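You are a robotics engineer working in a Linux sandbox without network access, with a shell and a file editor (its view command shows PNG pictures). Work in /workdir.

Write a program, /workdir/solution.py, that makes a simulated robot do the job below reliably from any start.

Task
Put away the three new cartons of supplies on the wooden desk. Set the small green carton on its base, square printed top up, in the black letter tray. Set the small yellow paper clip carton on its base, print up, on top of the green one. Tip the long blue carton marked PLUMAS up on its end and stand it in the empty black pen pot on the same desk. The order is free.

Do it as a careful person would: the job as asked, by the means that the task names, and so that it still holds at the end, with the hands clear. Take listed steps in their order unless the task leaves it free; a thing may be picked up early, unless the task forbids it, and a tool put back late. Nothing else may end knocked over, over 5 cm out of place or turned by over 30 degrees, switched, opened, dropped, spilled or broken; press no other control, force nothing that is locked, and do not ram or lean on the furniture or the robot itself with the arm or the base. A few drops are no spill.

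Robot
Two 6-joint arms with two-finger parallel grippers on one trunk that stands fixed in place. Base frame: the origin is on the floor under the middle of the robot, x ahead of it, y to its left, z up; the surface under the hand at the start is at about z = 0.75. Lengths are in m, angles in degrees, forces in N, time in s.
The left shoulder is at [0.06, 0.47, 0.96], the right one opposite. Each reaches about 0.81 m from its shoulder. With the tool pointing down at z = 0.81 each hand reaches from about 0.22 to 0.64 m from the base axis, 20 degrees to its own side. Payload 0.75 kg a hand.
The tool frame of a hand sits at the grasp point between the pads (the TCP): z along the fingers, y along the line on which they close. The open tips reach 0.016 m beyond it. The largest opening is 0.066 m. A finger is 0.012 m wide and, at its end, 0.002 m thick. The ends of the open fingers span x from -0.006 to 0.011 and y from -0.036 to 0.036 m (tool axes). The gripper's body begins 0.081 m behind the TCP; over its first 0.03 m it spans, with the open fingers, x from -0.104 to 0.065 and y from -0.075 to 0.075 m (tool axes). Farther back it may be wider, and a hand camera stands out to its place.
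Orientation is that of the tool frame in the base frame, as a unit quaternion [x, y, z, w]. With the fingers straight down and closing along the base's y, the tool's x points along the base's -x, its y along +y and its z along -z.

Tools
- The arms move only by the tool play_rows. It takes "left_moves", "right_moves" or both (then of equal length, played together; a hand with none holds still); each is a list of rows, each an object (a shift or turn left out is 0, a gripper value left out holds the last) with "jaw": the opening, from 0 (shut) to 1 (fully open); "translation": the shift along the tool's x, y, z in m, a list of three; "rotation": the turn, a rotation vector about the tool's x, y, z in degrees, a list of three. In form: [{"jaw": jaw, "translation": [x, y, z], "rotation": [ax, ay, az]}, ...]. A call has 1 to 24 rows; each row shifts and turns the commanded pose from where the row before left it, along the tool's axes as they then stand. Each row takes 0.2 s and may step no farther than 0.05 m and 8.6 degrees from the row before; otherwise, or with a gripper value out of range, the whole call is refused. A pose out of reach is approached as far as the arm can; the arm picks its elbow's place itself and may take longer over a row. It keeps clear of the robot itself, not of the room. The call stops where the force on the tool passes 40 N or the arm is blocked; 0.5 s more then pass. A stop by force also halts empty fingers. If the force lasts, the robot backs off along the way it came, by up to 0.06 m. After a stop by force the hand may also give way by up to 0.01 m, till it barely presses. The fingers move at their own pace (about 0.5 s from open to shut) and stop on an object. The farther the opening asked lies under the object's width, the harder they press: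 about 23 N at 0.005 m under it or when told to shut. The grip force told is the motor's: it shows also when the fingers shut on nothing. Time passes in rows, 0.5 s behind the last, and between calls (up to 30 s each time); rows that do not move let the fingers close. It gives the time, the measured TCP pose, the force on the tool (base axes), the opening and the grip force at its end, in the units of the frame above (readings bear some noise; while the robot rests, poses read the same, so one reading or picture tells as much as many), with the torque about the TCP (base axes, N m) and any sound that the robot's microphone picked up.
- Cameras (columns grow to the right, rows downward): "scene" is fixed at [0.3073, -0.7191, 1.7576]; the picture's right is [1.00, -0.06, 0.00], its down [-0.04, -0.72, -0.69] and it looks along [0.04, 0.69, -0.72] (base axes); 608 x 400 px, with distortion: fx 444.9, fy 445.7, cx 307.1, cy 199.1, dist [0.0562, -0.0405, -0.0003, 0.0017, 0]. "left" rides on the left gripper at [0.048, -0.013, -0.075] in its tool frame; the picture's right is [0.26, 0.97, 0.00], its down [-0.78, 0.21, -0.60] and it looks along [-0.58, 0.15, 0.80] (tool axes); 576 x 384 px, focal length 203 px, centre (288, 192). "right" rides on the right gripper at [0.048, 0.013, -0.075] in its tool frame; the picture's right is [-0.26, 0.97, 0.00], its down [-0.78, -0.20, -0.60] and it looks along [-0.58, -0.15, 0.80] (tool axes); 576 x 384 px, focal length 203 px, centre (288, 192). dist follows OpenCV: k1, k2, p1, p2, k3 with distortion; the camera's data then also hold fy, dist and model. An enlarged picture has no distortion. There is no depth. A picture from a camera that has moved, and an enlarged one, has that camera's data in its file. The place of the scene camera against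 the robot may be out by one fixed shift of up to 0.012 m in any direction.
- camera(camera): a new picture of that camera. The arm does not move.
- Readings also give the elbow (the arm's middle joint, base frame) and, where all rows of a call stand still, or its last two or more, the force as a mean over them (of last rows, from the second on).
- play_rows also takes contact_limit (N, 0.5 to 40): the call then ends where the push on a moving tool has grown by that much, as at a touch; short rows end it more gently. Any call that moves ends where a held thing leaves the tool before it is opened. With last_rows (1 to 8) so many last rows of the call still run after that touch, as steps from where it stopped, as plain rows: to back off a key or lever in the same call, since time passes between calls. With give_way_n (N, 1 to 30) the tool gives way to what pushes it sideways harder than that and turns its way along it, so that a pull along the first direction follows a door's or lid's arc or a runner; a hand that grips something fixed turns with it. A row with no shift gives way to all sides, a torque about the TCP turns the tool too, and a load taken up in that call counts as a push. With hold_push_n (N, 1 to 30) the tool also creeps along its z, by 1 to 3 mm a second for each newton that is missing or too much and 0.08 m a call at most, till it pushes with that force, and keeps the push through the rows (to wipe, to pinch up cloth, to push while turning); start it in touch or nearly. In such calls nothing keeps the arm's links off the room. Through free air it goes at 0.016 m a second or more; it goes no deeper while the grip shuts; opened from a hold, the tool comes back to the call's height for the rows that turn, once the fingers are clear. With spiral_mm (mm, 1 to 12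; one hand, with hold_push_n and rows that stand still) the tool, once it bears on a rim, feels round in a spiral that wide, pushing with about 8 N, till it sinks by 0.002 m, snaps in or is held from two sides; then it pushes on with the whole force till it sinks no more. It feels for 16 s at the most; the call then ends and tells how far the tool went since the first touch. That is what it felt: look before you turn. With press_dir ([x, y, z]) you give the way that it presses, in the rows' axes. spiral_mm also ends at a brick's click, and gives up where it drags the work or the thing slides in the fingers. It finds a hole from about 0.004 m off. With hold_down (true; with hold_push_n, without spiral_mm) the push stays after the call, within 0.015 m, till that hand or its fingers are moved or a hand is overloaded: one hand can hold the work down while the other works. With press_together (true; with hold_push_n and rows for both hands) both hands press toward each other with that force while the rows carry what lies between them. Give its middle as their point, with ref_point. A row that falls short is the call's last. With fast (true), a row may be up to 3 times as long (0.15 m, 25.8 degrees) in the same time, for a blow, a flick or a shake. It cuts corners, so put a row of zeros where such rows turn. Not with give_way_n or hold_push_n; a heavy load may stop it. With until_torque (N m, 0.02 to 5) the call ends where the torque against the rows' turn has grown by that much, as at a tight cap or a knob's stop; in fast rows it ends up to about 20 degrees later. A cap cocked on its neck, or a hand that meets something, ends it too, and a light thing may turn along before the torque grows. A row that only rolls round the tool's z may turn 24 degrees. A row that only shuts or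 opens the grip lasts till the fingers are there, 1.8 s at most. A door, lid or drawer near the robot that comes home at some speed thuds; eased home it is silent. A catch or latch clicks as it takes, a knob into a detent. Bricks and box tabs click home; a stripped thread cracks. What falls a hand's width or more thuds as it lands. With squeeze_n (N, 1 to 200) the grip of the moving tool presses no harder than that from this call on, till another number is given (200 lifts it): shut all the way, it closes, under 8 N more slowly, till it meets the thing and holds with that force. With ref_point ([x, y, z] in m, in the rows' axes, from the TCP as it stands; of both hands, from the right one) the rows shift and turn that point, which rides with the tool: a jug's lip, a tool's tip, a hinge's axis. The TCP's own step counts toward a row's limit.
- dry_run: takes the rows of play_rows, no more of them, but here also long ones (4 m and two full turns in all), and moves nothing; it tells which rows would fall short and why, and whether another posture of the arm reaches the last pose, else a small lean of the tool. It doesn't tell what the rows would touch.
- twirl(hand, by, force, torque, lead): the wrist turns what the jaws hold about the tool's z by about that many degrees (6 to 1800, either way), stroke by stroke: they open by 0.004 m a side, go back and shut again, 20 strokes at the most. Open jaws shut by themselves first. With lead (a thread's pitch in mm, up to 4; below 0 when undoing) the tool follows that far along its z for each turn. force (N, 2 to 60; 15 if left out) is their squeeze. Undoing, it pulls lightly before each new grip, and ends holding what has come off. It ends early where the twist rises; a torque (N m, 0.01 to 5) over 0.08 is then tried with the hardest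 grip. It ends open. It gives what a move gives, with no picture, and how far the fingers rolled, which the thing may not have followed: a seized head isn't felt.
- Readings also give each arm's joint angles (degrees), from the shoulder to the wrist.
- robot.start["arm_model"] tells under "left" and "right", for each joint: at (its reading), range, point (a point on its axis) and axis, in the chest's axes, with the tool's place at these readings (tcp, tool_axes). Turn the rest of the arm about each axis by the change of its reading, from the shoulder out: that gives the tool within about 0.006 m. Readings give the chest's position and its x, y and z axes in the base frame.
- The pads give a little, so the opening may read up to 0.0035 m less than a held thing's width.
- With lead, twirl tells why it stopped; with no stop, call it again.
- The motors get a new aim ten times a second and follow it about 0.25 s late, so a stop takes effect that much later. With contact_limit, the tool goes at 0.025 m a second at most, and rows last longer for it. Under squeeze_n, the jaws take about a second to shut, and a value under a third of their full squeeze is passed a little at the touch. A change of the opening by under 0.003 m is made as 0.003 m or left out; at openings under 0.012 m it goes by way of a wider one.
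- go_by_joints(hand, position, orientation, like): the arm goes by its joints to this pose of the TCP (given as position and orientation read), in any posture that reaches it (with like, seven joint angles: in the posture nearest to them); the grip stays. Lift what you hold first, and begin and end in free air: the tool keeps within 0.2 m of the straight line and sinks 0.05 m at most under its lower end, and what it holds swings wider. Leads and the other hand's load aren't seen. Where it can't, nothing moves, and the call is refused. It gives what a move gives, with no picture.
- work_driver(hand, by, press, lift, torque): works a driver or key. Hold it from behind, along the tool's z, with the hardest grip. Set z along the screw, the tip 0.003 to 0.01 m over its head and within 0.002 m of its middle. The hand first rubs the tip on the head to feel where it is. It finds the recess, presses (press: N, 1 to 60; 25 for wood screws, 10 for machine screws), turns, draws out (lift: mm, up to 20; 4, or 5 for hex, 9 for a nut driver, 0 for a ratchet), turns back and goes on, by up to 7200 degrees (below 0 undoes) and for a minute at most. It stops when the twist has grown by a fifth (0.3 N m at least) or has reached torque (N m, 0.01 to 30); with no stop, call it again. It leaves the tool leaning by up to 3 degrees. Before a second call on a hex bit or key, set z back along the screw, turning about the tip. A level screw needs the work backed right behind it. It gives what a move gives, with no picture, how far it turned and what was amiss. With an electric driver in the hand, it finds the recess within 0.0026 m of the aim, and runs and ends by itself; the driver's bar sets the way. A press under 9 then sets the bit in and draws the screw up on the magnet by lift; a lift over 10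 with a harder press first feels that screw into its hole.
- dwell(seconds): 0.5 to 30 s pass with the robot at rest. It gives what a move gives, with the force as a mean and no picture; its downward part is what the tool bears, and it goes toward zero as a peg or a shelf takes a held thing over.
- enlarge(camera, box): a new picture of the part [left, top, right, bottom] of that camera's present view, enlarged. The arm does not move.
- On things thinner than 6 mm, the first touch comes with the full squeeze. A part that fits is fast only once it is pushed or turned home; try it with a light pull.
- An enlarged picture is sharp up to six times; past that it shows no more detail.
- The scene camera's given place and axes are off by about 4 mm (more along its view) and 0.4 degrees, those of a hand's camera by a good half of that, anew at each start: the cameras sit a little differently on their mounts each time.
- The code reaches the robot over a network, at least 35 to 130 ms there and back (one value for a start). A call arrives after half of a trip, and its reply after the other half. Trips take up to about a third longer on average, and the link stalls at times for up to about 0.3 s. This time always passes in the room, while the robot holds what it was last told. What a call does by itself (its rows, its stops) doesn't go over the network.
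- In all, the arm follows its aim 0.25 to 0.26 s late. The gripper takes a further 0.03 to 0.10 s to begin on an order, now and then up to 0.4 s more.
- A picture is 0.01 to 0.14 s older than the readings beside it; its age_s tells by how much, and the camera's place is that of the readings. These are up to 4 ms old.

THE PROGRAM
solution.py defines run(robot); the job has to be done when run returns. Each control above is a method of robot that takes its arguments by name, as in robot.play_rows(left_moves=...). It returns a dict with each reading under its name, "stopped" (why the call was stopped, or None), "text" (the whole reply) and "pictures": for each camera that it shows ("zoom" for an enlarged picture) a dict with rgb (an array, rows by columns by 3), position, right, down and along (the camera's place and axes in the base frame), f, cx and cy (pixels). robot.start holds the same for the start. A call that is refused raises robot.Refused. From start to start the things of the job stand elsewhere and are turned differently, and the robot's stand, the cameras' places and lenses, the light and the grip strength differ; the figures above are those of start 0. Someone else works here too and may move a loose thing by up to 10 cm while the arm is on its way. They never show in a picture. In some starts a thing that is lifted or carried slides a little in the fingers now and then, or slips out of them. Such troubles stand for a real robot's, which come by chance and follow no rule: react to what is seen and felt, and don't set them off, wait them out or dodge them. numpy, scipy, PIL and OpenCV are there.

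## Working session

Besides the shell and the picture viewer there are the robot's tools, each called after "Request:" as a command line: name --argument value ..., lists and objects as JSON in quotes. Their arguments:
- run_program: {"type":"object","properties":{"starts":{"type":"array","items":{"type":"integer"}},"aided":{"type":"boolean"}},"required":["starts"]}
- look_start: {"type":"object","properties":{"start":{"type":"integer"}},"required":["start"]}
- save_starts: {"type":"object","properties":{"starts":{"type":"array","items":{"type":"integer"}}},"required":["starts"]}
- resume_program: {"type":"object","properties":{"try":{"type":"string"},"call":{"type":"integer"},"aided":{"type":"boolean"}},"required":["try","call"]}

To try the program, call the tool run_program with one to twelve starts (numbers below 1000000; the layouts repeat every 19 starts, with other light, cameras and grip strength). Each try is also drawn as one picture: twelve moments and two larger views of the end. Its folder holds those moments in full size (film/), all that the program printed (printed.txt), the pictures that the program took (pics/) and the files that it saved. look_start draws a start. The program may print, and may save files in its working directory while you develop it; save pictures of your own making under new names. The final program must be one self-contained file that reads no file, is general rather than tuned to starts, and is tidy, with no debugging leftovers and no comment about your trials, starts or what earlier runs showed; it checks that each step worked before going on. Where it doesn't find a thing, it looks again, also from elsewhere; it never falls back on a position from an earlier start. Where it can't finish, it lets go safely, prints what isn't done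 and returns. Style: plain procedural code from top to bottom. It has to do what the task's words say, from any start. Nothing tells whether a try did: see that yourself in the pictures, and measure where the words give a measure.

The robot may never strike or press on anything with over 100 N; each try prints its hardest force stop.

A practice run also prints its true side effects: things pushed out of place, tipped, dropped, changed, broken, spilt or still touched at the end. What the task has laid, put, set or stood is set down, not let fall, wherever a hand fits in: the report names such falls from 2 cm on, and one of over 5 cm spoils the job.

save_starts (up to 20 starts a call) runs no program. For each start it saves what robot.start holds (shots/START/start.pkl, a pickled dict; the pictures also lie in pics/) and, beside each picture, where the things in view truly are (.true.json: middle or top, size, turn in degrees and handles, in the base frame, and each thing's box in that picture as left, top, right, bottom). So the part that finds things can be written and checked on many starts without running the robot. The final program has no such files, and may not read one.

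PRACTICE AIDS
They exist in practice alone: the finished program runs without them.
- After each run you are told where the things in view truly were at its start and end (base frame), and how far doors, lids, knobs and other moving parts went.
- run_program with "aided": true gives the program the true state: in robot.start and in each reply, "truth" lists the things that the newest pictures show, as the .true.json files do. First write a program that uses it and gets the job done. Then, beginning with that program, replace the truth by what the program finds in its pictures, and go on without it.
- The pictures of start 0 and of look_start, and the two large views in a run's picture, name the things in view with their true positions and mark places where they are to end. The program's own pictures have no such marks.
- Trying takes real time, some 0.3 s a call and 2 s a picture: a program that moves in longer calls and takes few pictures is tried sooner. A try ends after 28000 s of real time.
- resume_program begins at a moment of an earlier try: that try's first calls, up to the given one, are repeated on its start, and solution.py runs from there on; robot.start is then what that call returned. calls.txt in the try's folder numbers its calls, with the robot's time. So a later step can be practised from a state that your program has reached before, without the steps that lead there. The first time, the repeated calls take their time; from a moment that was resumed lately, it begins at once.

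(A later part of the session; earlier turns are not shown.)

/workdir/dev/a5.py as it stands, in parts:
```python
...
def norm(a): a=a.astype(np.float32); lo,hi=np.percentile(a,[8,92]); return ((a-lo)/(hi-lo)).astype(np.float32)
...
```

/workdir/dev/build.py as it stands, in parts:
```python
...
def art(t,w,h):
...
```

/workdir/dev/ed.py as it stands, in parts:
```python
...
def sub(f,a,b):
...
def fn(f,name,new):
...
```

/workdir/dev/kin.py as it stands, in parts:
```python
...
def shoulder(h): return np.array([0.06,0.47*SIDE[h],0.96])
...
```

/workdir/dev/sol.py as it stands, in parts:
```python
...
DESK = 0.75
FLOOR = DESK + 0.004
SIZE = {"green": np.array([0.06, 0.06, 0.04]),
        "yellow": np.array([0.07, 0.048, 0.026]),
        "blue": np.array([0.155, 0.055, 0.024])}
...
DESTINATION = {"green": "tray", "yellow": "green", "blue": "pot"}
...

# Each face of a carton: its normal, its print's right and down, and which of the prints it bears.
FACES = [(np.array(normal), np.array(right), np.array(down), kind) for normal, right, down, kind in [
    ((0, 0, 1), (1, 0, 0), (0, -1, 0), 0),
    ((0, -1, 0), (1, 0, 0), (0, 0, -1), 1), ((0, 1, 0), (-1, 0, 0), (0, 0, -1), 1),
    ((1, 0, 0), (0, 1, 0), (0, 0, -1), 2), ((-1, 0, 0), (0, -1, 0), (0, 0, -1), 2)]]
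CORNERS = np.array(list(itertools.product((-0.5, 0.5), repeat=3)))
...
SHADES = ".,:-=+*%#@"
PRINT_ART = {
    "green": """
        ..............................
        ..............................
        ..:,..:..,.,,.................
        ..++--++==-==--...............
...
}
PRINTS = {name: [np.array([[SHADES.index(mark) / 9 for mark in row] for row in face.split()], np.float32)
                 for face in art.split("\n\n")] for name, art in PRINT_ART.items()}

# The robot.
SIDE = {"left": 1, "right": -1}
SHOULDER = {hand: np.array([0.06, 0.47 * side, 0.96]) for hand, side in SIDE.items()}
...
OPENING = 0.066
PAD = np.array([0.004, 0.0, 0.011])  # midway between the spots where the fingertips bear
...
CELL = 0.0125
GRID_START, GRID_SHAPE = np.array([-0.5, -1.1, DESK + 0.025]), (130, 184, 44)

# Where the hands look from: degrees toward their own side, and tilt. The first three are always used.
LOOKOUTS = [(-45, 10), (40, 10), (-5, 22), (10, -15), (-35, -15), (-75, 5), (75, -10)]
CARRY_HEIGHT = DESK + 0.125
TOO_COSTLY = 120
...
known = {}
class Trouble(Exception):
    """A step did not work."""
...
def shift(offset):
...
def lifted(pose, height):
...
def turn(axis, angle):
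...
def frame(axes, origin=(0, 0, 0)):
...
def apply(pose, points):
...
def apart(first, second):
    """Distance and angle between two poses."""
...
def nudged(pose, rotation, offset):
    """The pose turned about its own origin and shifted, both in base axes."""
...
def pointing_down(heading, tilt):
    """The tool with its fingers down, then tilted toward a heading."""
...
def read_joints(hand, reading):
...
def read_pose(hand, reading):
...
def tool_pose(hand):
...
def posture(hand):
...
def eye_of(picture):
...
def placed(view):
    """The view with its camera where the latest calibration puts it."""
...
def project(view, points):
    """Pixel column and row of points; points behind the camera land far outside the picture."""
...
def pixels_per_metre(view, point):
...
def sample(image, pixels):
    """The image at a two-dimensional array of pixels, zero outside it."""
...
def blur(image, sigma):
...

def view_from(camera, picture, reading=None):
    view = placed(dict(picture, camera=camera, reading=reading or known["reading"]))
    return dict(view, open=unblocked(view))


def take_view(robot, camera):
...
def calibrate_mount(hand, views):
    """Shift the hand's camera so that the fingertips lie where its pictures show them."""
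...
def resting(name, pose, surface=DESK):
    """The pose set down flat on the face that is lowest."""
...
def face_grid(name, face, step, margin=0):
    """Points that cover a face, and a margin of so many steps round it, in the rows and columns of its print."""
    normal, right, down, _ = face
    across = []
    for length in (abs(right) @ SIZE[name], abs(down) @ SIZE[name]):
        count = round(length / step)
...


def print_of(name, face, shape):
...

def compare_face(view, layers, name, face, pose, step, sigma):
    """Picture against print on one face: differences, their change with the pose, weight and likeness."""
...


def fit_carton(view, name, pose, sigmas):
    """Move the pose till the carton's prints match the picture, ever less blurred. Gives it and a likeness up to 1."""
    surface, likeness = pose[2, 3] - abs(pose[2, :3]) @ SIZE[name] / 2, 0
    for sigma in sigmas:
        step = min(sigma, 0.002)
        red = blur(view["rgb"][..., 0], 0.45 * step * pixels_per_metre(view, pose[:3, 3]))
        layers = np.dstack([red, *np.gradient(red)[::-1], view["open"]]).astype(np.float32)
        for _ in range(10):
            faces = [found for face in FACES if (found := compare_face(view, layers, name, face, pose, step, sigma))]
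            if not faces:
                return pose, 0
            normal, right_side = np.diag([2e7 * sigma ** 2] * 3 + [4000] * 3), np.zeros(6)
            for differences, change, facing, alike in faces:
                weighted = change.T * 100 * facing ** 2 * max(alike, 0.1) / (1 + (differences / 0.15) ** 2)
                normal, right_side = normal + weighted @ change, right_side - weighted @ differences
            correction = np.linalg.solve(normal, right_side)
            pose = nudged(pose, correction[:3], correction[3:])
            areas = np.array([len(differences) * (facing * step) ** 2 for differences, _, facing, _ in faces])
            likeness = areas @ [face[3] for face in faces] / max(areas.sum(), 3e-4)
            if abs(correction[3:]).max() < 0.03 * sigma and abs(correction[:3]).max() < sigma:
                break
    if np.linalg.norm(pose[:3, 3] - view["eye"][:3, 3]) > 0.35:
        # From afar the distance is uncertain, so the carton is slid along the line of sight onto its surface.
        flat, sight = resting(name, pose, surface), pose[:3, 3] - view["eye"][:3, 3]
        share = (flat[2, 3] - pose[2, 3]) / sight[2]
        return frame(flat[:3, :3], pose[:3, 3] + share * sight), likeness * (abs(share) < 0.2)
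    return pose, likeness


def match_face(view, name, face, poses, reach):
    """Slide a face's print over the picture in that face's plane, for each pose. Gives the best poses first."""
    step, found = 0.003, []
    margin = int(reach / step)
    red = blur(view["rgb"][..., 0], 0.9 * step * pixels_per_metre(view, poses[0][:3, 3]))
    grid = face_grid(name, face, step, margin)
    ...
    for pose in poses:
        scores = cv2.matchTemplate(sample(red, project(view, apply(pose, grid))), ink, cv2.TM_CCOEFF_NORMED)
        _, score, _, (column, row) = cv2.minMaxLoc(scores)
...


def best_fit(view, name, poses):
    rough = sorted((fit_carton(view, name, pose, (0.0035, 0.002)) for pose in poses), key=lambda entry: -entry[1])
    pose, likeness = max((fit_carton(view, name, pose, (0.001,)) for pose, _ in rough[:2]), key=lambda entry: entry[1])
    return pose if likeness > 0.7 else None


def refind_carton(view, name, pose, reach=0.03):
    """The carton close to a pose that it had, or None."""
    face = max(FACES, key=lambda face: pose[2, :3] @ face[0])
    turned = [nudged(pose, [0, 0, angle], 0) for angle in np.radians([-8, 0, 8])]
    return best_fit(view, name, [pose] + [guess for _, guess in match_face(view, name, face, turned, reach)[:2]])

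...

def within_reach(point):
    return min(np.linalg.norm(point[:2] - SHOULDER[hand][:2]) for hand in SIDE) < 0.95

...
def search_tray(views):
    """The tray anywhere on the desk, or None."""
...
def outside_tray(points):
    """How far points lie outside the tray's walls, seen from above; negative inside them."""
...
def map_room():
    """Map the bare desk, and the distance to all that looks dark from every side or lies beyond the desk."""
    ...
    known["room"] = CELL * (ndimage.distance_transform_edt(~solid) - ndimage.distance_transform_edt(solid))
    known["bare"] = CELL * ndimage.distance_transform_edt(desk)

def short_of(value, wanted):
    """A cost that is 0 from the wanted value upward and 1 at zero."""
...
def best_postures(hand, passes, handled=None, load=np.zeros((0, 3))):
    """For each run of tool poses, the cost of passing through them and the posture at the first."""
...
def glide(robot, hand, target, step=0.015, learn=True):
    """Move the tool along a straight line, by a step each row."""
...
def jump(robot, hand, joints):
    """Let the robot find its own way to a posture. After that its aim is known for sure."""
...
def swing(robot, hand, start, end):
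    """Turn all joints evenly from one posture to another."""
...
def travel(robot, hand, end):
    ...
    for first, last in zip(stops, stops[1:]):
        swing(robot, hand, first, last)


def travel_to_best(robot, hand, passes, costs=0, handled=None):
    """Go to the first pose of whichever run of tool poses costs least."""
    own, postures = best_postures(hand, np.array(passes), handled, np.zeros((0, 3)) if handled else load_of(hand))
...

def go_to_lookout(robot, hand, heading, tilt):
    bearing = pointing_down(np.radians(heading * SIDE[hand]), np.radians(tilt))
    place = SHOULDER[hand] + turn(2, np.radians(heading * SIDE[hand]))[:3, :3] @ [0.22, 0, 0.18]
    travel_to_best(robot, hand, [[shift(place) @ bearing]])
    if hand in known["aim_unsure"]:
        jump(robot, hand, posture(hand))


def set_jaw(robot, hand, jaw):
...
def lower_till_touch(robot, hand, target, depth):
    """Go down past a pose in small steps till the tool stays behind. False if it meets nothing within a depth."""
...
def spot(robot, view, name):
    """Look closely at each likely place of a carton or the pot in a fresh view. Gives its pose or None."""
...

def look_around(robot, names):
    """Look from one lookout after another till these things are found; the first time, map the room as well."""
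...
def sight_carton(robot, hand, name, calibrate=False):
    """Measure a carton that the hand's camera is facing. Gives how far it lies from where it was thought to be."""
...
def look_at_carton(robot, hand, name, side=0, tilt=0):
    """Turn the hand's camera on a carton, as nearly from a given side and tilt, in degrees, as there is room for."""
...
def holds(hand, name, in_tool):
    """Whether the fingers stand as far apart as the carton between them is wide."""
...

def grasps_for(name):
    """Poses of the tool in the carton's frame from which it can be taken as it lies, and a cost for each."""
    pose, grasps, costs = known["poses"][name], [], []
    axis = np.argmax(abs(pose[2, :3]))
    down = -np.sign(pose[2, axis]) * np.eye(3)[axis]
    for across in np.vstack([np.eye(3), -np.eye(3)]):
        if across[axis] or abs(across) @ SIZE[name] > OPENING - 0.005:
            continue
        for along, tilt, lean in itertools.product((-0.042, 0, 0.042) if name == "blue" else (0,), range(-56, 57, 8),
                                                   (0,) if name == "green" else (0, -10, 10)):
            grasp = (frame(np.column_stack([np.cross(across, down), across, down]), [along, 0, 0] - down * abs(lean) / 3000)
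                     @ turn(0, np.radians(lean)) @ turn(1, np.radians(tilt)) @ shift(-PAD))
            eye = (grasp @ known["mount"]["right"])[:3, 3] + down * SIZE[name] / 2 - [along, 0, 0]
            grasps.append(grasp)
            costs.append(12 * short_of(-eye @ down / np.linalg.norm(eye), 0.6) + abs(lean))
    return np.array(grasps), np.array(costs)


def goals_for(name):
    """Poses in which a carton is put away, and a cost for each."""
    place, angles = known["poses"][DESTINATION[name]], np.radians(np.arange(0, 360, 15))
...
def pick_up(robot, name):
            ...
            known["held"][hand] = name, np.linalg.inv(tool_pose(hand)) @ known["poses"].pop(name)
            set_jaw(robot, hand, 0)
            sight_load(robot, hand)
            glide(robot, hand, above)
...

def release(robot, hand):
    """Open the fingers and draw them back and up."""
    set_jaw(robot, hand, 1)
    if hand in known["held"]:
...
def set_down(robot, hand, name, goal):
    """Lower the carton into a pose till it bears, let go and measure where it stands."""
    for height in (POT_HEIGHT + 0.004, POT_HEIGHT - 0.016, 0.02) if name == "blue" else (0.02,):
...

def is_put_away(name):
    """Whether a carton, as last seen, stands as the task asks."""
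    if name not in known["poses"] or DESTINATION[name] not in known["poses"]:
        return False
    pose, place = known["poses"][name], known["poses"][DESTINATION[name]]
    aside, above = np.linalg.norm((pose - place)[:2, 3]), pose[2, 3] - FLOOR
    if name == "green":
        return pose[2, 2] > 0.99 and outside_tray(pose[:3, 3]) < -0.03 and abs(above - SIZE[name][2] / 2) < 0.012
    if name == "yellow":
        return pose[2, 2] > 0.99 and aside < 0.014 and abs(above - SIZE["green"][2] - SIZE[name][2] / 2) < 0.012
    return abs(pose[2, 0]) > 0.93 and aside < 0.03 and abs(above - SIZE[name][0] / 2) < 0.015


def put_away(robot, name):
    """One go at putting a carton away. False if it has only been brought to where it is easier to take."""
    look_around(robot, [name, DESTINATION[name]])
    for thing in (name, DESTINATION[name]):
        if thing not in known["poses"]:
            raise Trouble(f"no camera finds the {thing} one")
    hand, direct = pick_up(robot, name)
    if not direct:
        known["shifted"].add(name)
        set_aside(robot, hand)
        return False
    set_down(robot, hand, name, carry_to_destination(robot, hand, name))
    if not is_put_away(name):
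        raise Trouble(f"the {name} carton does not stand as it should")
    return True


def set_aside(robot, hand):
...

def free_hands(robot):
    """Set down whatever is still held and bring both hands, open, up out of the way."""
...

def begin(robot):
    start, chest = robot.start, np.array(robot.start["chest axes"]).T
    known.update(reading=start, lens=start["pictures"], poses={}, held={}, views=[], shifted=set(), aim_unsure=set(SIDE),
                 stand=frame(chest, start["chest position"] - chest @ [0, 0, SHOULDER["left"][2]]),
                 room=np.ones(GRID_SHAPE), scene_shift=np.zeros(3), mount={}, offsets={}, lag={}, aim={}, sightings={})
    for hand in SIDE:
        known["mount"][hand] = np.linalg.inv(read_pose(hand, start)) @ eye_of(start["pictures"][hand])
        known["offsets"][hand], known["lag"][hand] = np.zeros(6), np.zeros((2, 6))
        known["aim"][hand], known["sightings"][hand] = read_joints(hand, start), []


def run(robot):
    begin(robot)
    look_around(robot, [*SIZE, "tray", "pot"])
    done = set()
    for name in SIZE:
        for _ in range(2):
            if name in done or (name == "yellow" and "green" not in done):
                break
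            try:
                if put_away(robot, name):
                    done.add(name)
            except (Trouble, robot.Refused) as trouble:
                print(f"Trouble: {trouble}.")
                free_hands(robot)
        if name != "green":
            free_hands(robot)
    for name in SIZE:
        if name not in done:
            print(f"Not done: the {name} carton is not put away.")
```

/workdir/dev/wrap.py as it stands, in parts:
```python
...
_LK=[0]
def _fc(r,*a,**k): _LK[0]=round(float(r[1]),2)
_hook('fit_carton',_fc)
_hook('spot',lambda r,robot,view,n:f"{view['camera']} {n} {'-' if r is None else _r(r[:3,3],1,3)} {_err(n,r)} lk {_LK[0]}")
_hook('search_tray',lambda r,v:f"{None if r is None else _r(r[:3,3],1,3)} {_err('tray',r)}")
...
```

```bash
cd /workdir/dev && mkdir -p bak1 && cp p[0-9]_*.py bak1/ && cat > e1.py <<'E'
from ed import *
sub('p0_head.py','''
# Each face of a carton: its normal, its print's right and down, and which of the prints it bears.''','''TINT = {"green": (-1, 1, 0), "yellow": (0, 1, -1), "blue": (-1, 0, 1)}  # mixes of red, green and blue that show it

# Each face of a carton: its normal, its print's right and down, and which of the prints it bears.
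TOP, LONG_SIDE, SHORT_SIDE, BASE = range(4)''')
sub('p0_head.py','''    ((0, 0, 1), (1, 0, 0), (0, -1, 0), 0),
    ((0, -1, 0), (1, 0, 0), (0, 0, -1), 1), ((0, 1, 0), (-1, 0, 0), (0, 0, -1), 1),
    ((1, 0, 0), (0, 1, 0), (0, 0, -1), 2), ((-1, 0, 0), (0, -1, 0), (0, 0, -1), 2)]]''','''    ((0, 0, 1), (1, 0, 0), (0, -1, 0), TOP),
    ((0, -1, 0), (1, 0, 0), (0, 0, -1), LONG_SIDE), ((0, 1, 0), (-1, 0, 0), (0, 0, -1), LONG_SIDE),
    ((1, 0, 0), (0, 1, 0), (0, 0, -1), SHORT_SIDE), ((-1, 0, 0), (0, -1, 0), (0, 0, -1), SHORT_SIDE),
    ((0, 0, -1), (1, 0, 0), (0, 1, 0), BASE)]]''')
sub('p0_head.py','''# Where the hands look from: degrees toward their own side, and tilt. The first three are always used.
LOOKOUTS = [(-45, 10), (40, 10), (-5, 22), (10, -15), (-35, -15), (-75, 5), (75, -10)]''','''# Where the hands look from: degrees toward their own side, and tilt. At the first one they rest.
LOOKOUTS = [(-5, 22), (-45, 10), (40, 10), (10, -15), (-35, -15), (-75, 5), (75, -10)]''')
sub('build.py','''PRINTS = {name: [np.array([[SHADES.index(mark) / 9 for mark in row] for row in face.split()], np.float32)
                 for face in art.split("\\\\n\\\\n")] for name, art in PRINT_ART.items()}''','''# A carton's base is plain, so its outline within a margin stands in for a print.
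BASE_MARGIN = 0.006
PRINTS = {name: [np.array([[SHADES.index(mark) / 9 for mark in row] for row in face.split()])
                 for face in art.split("\\\\n\\\\n")] for name, art in PRINT_ART.items()}
PRINTS = {name: faces + [np.pad(np.ones_like(faces[TOP]), 3)] for name, faces in PRINTS.items()}''')
sub('p3_find.py','''    normal, right, down, _ = face
    across = []
    for length in (abs(right) @ SIZE[name], abs(down) @ SIZE[name]):''','''    normal, right, down, kind = face
    across = []
    for length in abs(np.array([right, down])) @ SIZE[name] + 2 * BASE_MARGIN * (kind == BASE):''')
fn('p3_find.py','compare_face','''
def shades(view, name, plain):
    """The picture in the colour that best shows a carton's plain base, or else its prints."""
    return view["rgb"] @ np.float32(TINT[name]) if plain else view["rgb"][..., 0]


def facing(view, name, face, pose):
    """The cosine of the angle at which the camera looks onto a face."""
    sight = view["eye"][:3, 3] - apply(pose, face[0] * SIZE[name] / 2)
    return sight @ pose[:3, :3] @ face[0] / np.linalg.norm(sight)


def compare_face(view, layers, name, face, pose, step, sigma):
    """Picture against print on one face: differences, their change with the pose, weight and likeness."""
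    eye, points = view["eye"], apply(pose, face_grid(name, face, step))
    seen = sample(layers, project(view, points))
    usable = np.pad(seen[1:-1, 1:-1, 3] > 0.99, 1)
    if usable.mean() < 0.15:
        return None
    local = (points - eye[:3, 3]) @ eye[:3, :3]
    depth = np.maximum(local[..., 2:], 1e-3)
    slope = np.dstack([seen[..., 1:3], -(seen[..., 1:3] * local[..., :2] / depth).sum(2)])
    slope = slope * view["f"] / depth @ eye[:3, :3].T
    stack = np.dstack([seen[..., 0], print_of(name, face, usable.shape), np.cross(points - pose[:3, 3], slope), slope,
                       np.ones(usable.shape)]).astype(np.float32) * usable[..., None]
    detail, shading = (cv2.GaussianBlur(stack, (0, 0), width * sigma / step, borderType=cv2.BORDER_CONSTANT)[usable]
                       for width in (1, 4))
    stack = detail[:, :-1] / detail[:, -1:] - shading[:, :-1] / shading[:, -1:]
    light, ink, change = stack[:, 0], stack[:, 1], stack[:, 2:]
    light_size, ink_size = np.linalg.norm(light) + 1e-6, np.linalg.norm(ink) + 1e-6
    change = (change - np.outer(light, light @ change) / light_size ** 2) * ink_size / light_size
    likeness = (light @ ink / light_size / ink_size) ** (3 if face[3] == BASE else 1)
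    return light * ink_size / light_size - ink, change, facing(view, name, face, pose), likeness
''')
fn('p3_find.py','fit_carton','''
def fit_carton(view, name, pose, sigmas):
    """Move the pose till the carton's prints match the picture, ever less blurred. Gives it and a likeness up to 1."""
    surface, likeness = pose[2, 3] - abs(pose[2, :3]) @ SIZE[name] / 2, 0
    for sigma in sigmas:
        step, layers = min(sigma, 0.002), {}
        for _ in range(10):
            faces = [(face, face[3] == BASE) for face in FACES if facing(view, name, face, pose) > 0.15]
            for plain in {plain for _, plain in faces} - set(layers):
                image = blur(shades(view, name, plain), 0.45 * step * pixels_per_metre(view, pose[:3, 3]))
                layers[plain] = np.dstack([image, *np.gradient(image)[::-1], view["open"]]).astype(np.float32)
            faces = [compare_face(view, layers[plain], name, face, pose, step, sigma) for face, plain in faces]
            faces = [face for face in faces if face]
            if not faces:
                return pose, 0
            normal, right_side = np.diag([2e7 * sigma ** 2] * 3 + [4000] * 3), np.zeros(6)
            for differences, change, weight, alike in faces:
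                weighted = change.T * 100 * weight ** 2 * max(alike, 0.1) / (1 + (differences / 0.15) ** 2)
                normal, right_side = normal + weighted @ change, right_side - weighted @ differences
            correction = np.linalg.solve(normal, right_side)
            pose = nudged(pose, correction[:3], correction[3:])
            areas = np.array([len(differences) * (weight * step) ** 2 for differences, _, weight, _ in faces])
            likeness = areas @ [face[3] for face in faces] / max(areas.sum(), 3e-4)
            if abs(correction[3:]).max() < 0.03 * sigma and abs(correction[:3]).max() < sigma:
                break
    if np.linalg.norm(pose[:3, 3] - view["eye"][:3, 3]) > 0.35:
        # From afar the distance is uncertain, so the carton is slid along the line of sight onto its surface.
        flat, sight = resting(name, pose, surface), pose[:3, 3] - view["eye"][:3, 3]
        share = (flat[2, 3] - pose[2, 3]) / sight[2]
        return frame(flat[:3, :3], pose[:3, 3] + share * sight), likeness * (abs(share) < 0.2)
    return pose, likeness
''')
sub('p3_find.py','''    red = blur(view["rgb"][..., 0], 0.9 * step * pixels_per_metre(view, poses[0][:3, 3]))''','''    image = blur(shades(view, name, face[3] == BASE), 0.9 * step * pixels_per_metre(view, poses[0][:3, 3]))''')
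sub('p3_find.py','''sample(red, project(view, apply(pose, grid)))''','''sample(image, project(view, apply(pose, grid)))''')
fn('p3_find.py','best_fit','''
def best_fit(view, name, poses):
    """The carton's pose, starting from some guesses, or None. Its sides look alike, so it is also tried turned."""
    rough = sorted((fit_carton(view, name, pose, (0.0035, 0.002)) for pose in poses), key=lambda entry: -entry[1])
    twins = rough[0][0] @ turn(2, np.radians([90, 180, 270] if name == "green" else [180]))
    fine = [fit_carton(view, name, pose, (0.001,)) for pose, _ in rough[:2]]
    if fine[0][1] < 0.93:
        fine += [fit_carton(view, name, pose, (0.0035, 0.002, 0.001)) for pose in twins]
    pose, likeness = max(fine, key=lambda entry: entry[1])
    return pose if likeness > 0.7 else None
''')
fn('p3_find.py','within_reach','''
def on_desk(point):
    """Whether a point lies over the desk and near enough to a shoulder."""
    near = min(np.linalg.norm(point[:2] - SHOULDER[hand][:2]) for hand in SIDE) < 0.95
    return near and ndimage.map_coordinates(known["desk"], ((point - GRID_START) / CELL)[:2, None], order=0)[0]
''')
s=open('p3_find.py').read().replace('within_reach','on_desk'); open('p3_find.py','w').write(s)
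sub('p4_room.py','''    known["bare"] = CELL * ndimage.distance_transform_edt(desk)''','''    known["desk"], known["bare"] = over, CELL * ndimage.distance_transform_edt(desk)''')
sub('p5_move.py','''    travel_to_best(robot, hand, [[shift(place) @ bearing]])
    if hand in known["aim_unsure"]:
        jump(robot, hand, posture(hand))
''','''    travel_to_best(robot, hand, [[shift(place) @ bearing]])
''')
sub('p5_move.py','''        swing(robot, hand, first, last)

''','''        swing(robot, hand, first, last)
    if hand in known["aim_unsure"]:
        jump(robot, hand, end)

''')
fn('p6_look.py','look_around','''
def look_out(robot, lookout):
    """Bring both hands to a lookout, where there is room. Gives what the three cameras then see."""
    for hand in SIDE:
        if best_postures(hand, lookout_pose(hand, *lookout)[None, None])[0] < TOO_COSTLY / 3:
            travel_to_best(robot, hand, [[lookout_pose(hand, *lookout)]])
    views = [take_view(robot, camera) for camera in ("scene", "left", "right")]
    known["views"] += views
    return views


def survey(robot):
    """Get to know the room, the hands' cameras and where the things of the job are."""
    for lookout in LOOKOUTS[1:3]:
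        look_out(robot, lookout)
    for hand in SIDE:
        calibrate_mount(hand, [view for view in known["views"] if view["camera"] == hand])
    look_around(robot, ["tray", "pot", *SIZE])


def look_around(robot, names):
    """Look from one lookout after another till these things are found."""
    poses = known["poses"]
    for lookout in LOOKOUTS:
        if all(name in poses for name in names):
            break
        views = look_out(robot, lookout)
        map_room()
        if "tray" not in poses and (pose := search_tray([placed(view) for view in known["views"][-9:]])) is not None:
            poses["tray"] = pose
        for name, view in itertools.product(names, views):
            if name not in poses and name != "tray" and (pose := spot(robot, view, name)) is not None:
                poses[name] = pose
        map_room()
    missing = [name for name in names if name not in poses]
    if missing:
        raise Trouble(f"not found by any camera: {', '.join(missing)}")
''')
fn('p5_move.py','go_to_lookout','''
def lookout_pose(hand, heading, tilt):
    heading = np.radians(heading * SIDE[hand])
    return shift(SHOULDER[hand] + turn(2, heading)[:3, :3] @ [0.22, 0, 0.18]) @ pointing_down(heading, np.radians(tilt))
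''')
fn('p7_plan.py','grasps_for','''
def grasps_for(name):
    """Poses of the tool in the carton's frame from which it can be taken as it lies, and a cost for each."""
    pose, grasps, costs = known["poses"][name], [], []
    axis = np.argmax(abs(pose[2, :3]))
    down = -np.sign(pose[2, axis]) * np.eye(3)[axis]
    for across in np.vstack([np.eye(3), -np.eye(3)]):
        if across[axis] or abs(across) @ SIZE[name] > OPENING - 0.005:
            continue
        for along, tilt, lean in itertools.product((-0.042, 0, 0.042) if name == "blue" else (0,),
                                                   np.radians(range(-56, 57, 8)),
                                                   np.radians((0,) if name == "green" else (0, -10, 10))):
            deeper = np.clip(SIZE[name][axis] / 2 - 0.0105 - 0.003 * abs(tilt), 0, 0.007) - 0.02 * abs(lean)
            grasp = (frame(np.column_stack([np.cross(across, down), across, down]), [along, 0, 0] + deeper * down)
                     @ turn(0, lean) @ turn(1, tilt) @ shift(-PAD))
            eye = (grasp @ known["mount"]["right"])[:3, 3] + down * SIZE[name] / 2 - [along, 0, 0]
            grasps.append(grasp)
            costs.append(12 * short_of(-eye @ down / np.linalg.norm(eye), 0.6) + 57 * abs(lean))
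    return np.array(grasps), np.array(costs)
''')
sub('p8_job.py','''            set_jaw(robot, hand, 0)
''','''            known["placed_by"].pop(name, None)
            set_jaw(robot, hand, 0)
''')
fn('p8_job.py','is_put_away','''
def is_put_away(name):
    """Whether a carton has been set down and, as last seen, stands as the task asks."""
    if name not in known["placed_by"] or name not in known["poses"] or DESTINATION[name] not in known["poses"]:
        return False
    pose, place = known["poses"][name], known["poses"][DESTINATION[name]]
    aside, above = np.linalg.norm((pose - place)[:2, 3]), pose[2, 3] - FLOOR
    if name == "green":
        return pose[2, 2] > 0.99 and outside_tray(pose[:3, 3]) < -0.03 and abs(above - SIZE[name][2] / 2) < 0.012
    if name == "yellow":
        return pose[2, 2] > 0.99 and aside < 0.014 and abs(above - SIZE["green"][2] - SIZE[name][2] / 2) < 0.012
    return abs(pose[2, 0]) > 0.93 and aside < 0.03 and abs(above - SIZE[name][0] / 2) < 0.015
''')
fn('p8_job.py','put_away','''
def put_away(robot, name):
    """One go at putting a carton away, or at bringing it to where it is easier to take."""
    look_around(robot, [name, DESTINATION[name]])
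    if is_put_away(name):
        return
    hand, direct = pick_up(robot, name)
    if not direct:
        known["shifted"].add(name)
        set_aside(robot, hand)
        return
    set_down(robot, hand, name, carry_to_destination(robot, hand, name))
    known["placed_by"][name] = hand
    sight_carton(robot, hand, name)
    if not is_put_away(name):
        raise Trouble(f"the {name} carton does not stand as it should")
''')
sub('p8_job.py','''    release(robot, hand)
    sight_carton(robot, hand, name)
''','''    release(robot, hand)
''')
sub('p8_job.py','"""Lower the carton into a pose till it bears, let go and measure where it stands."""','"""Lower the carton into a pose till it bears, and let go."""')
fn('p8_job.py','free_hands','''
def set_aside_by_feel(robot, hand):
    """Set the carton in the hand down on bare desk without seeing it."""
    name, in_tool = known["held"][hand]
    target = plan_set_down(hand, name, spare_goals(name, tool_pose(hand) @ in_tool))
    travel_to_best(robot, hand, way_down(name, (target @ in_tool)[None], np.linalg.inv(in_tool)), handled=name)
    glide(robot, hand, lifted(target, 0.05))
    let_go(robot, hand)


def let_go(robot, hand):
    """Lower what is held, right where it is, till it bears, and let go."""
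    lower_till_touch(robot, hand, tool_pose(hand), tool_pose(hand)[2, 3] - DESK)
    release(robot, hand)


def lift_clear(robot, hand):
    name, in_tool = known["held"][hand]
    glide(robot, hand, way_down(name, (tool_pose(hand) @ in_tool)[None], np.linalg.inv(in_tool))[0, 0])


def attempt(step, robot, *arguments):
    """Do a step, and print why if it does not work."""
    try:
        step(robot, *arguments)
    except (Trouble, robot.Refused) as trouble:
        print(f"Trouble: {trouble}.")


def free_hands(robot):
    """Set down whatever is still held and bring both hands, open, up out of the way."""
    for hand in SIDE:
        for step in (lift_clear, set_aside, lift_clear, set_aside_by_feel, let_go):
            if hand in known["held"] and holds(hand, *known["held"][hand]):
                attempt(step, robot, hand)
        known["held"].pop(hand, None)
        if tool_pose(hand)[2, 3] < CARRY_HEIGHT - 0.03 or known["reading"][hand + "_width"] < OPENING - 0.003:
            attempt(release, robot, hand)
        rest = lookout_pose(hand, *LOOKOUTS[0])
        if apart(tool_pose(hand), rest)[0] > 0.04:
            attempt(travel_to_best, robot, hand, [[rest]])


def inspect(robot, name):
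    """Look once more at a carton that has been put away."""
    look_at_carton(robot, known["placed_by"][name], name)
    sight_carton(robot, known["placed_by"][name], name)
''')
fn('p8_job.py','begin','''
def begin(robot):
    start, chest = robot.start, np.array(robot.start["chest axes"]).T
    known.update(reading=start, lens=start["pictures"], poses={}, held={}, placed_by={}, shifted=set(),
                 stand=frame(chest, start["chest position"] - chest @ [0, 0, SHOULDER["left"][2]]),
                 room=np.ones(GRID_SHAPE), scene_shift=np.zeros(3), mount={}, offsets={}, sightings={},
                 lag={}, aim={}, aim_unsure=set(SIDE))
    for hand in SIDE:
        known["mount"][hand] = np.linalg.inv(read_pose(hand, start)) @ eye_of(start["pictures"][hand])
        known["offsets"][hand], known["lag"][hand] = np.zeros(6), np.zeros((2, 6))
        known["aim"][hand], known["sightings"][hand] = read_joints(hand, start), []
    known["views"] = [view_from(camera, picture) for camera, picture in start["pictures"].items()]
''')
fn('p8_job.py','run','''
def run(robot):
    begin(robot)
    attempt(survey, robot)
    for _ in range(3):
        for name, _ in itertools.product(SIZE, range(4)):
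            if not is_put_away(name) and (name != "yellow" or is_put_away("green")):
                attempt(put_away, robot, name)
                free_hands(robot)
        for name in list(known["placed_by"])[:-1]:
            if name != "green" and is_put_away(name):
                attempt(inspect, robot, name)
                free_hands(robot)
        if all(is_put_away(name) for name in SIZE):
            return
    for name in SIZE:
        if not is_put_away(name):
            print(f"Not done: the {name} carton is not put away.")
''')
sub('p2_pic.py','''def view_from(camera, picture, reading=None):
    view = placed(dict(picture, camera=camera, reading=reading or known["reading"]))''','''def view_from(camera, picture):
    view = placed(dict(picture, camera=camera, reading=known["reading"]))''')
sub('wrap.py','''_LK=[0]
def _fc(r,*a,**k): _LK[0]=round(float(r[1]),2)
_hook('fit_carton',_fc)''','''_LK=[0]; _B=[0]
def _fc(r,v,n,p,s):
    if s[-1]==.001: _B[0]=max(_B[0],round(float(r[1]),2))
def _bf(r,*a): _LK[0]=_B[0]; _B[0]=0
def _rc(r,*a): _LK[0]=round(float(r.max()),2)
_hook('fit_carton',_fc); _hook('best_fit',_bf); _hook('rim_contrast',_rc)''')
E
python3 e1.py && python3 build.py wrap.py && python3 -m pyflakes sol.py; python3 t10.py 009_start2 | tail -3; python3 t2.py | cut -c1-110
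```

```text
152 b lk 0.96 tilt 89.2 true 89 [ 5. -8.  1.] 0.05
154 b lk 0.96 tilt 89.4 true 89 [ 5. -8.  2.] 0.05
156 b lk 0.96 tilt 89.8 true 90 [ 5. -7.  3.] 0.05
 0 | g r   2.0 tilt  24-> 24 | y r   2.6 tilt -24->-24 | b l   3.6 tilt   8->-82 [ 12.  30. 108.   4.  50.  18
 1 | g r   3.6 tilt  16-> 16 | y r   2.6 tilt  24-> 24 | b l  15.4 tilt   8->-82 [23. 56. 55.  8. 58. 91.][ 13
 2 | g r   3.7 tilt  24-> 24 | y r   1.9 tilt  24-> 24 | b l   4.0 tilt  24->-66 [ 9. 45. 81.  1. 78.  3.][ 11
 3 | g r   1.0 tilt   0->  0 | y r   1.5 tilt   8->  8 | b l   4.5 tilt -16-> 74 [ 12.  31. 106. -12.  28.  30
 4 | g r   4.8 tilt  24-> 24 | y r   1.9 tilt  24-> 24 | b l   4.3 tilt  24->-66 [-2. 56. 59. 25. 72. 69.][  2
 5 | g r   2.8 tilt  24-> 24 | y r   3.3 tilt  32-> 32 | b l   4.6 tilt -16-> 74 [  5.  30. 109.   4.  25.  -9
 6 | g r   4.0 tilt  16-> 16 | y r   2.1 tilt  16-> 16 | b l   4.7 tilt -16-> 74 [ 14.  33. 102.   6.  29. -15
 7 | g r   2.0 tilt  24-> 24 | y r   2.0 tilt  24-> 24 | b l   4.1 tilt  32->-58 [16. 47. 81. -3. 84. -4.][ 13
 8 | g l   2.5 tilt -16->-16 | y l   2.1 tilt -24->-24 | b l   4.0 tilt -24-> 66 [-51.  29. 116. -17.  56. 154
 9 | g r   1.8 tilt  16-> 16 | y r   5.7 tilt  32-> 32 | b l   7.0 tilt   8->-82 [ 12.  46.  76.   8.  54. 122
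10 | g r   2.0 tilt  24-> 24 | y r   1.7 tilt  24-> 24 | b l   4.8 tilt  24->-66 [ 8. 42. 87. 31. 43. 99.][ 24
11 | g r   2.5 tilt  16-> 16 | y r   2.4 tilt  16-> 16 | b l   3.5 tilt  32->-58 [ 32.  49.  77. -22.  80. -35
12 | g l   4.4 tilt  24-> 24 | y l   1.0 tilt  24-> 24 | b l   6.2 tilt   0->-90 [-92.  13. 147.   1.  22.  17
13 | g r   3.2 tilt  16-> 16 | y r   1.7 tilt  16-> 16 | b l   5.0 tilt   8->-82 [ 21.  51.  66.  -8.  66. -68
14 | g r   4.0 tilt  16-> 16 | y r   2.3 tilt -16->-16 | b l   4.4 tilt  24->-66 [-3. 45. 81. 30. 51. 89.][  9
15 | g r   1.8 tilt  16-> 16 | y r   1.7 tilt  16-> 16 | b l   4.6 tilt   8->-82 [  13.   36.   95.   -5.   42
16 | g r   1.8 tilt  16-> 16 | y r   2.1 tilt -24->-24 | b l   4.4 tilt   0->-90 [ 10.  40.  87.  -0.  53. -44
17 | g l   7.8 tilt  24-> 24 | y l   2.3 tilt  32-> 32 | b l   3.6 tilt  32->-58 [-110.   31.  119.   23.   58
18 | g r   5.5 tilt  24-> 24 | y r   2.8 tilt  32-> 32 | b l   5.6 tilt   8->-82 [   8.   33.  101.  -11.   43
python3.13: No module named pyflakes
```

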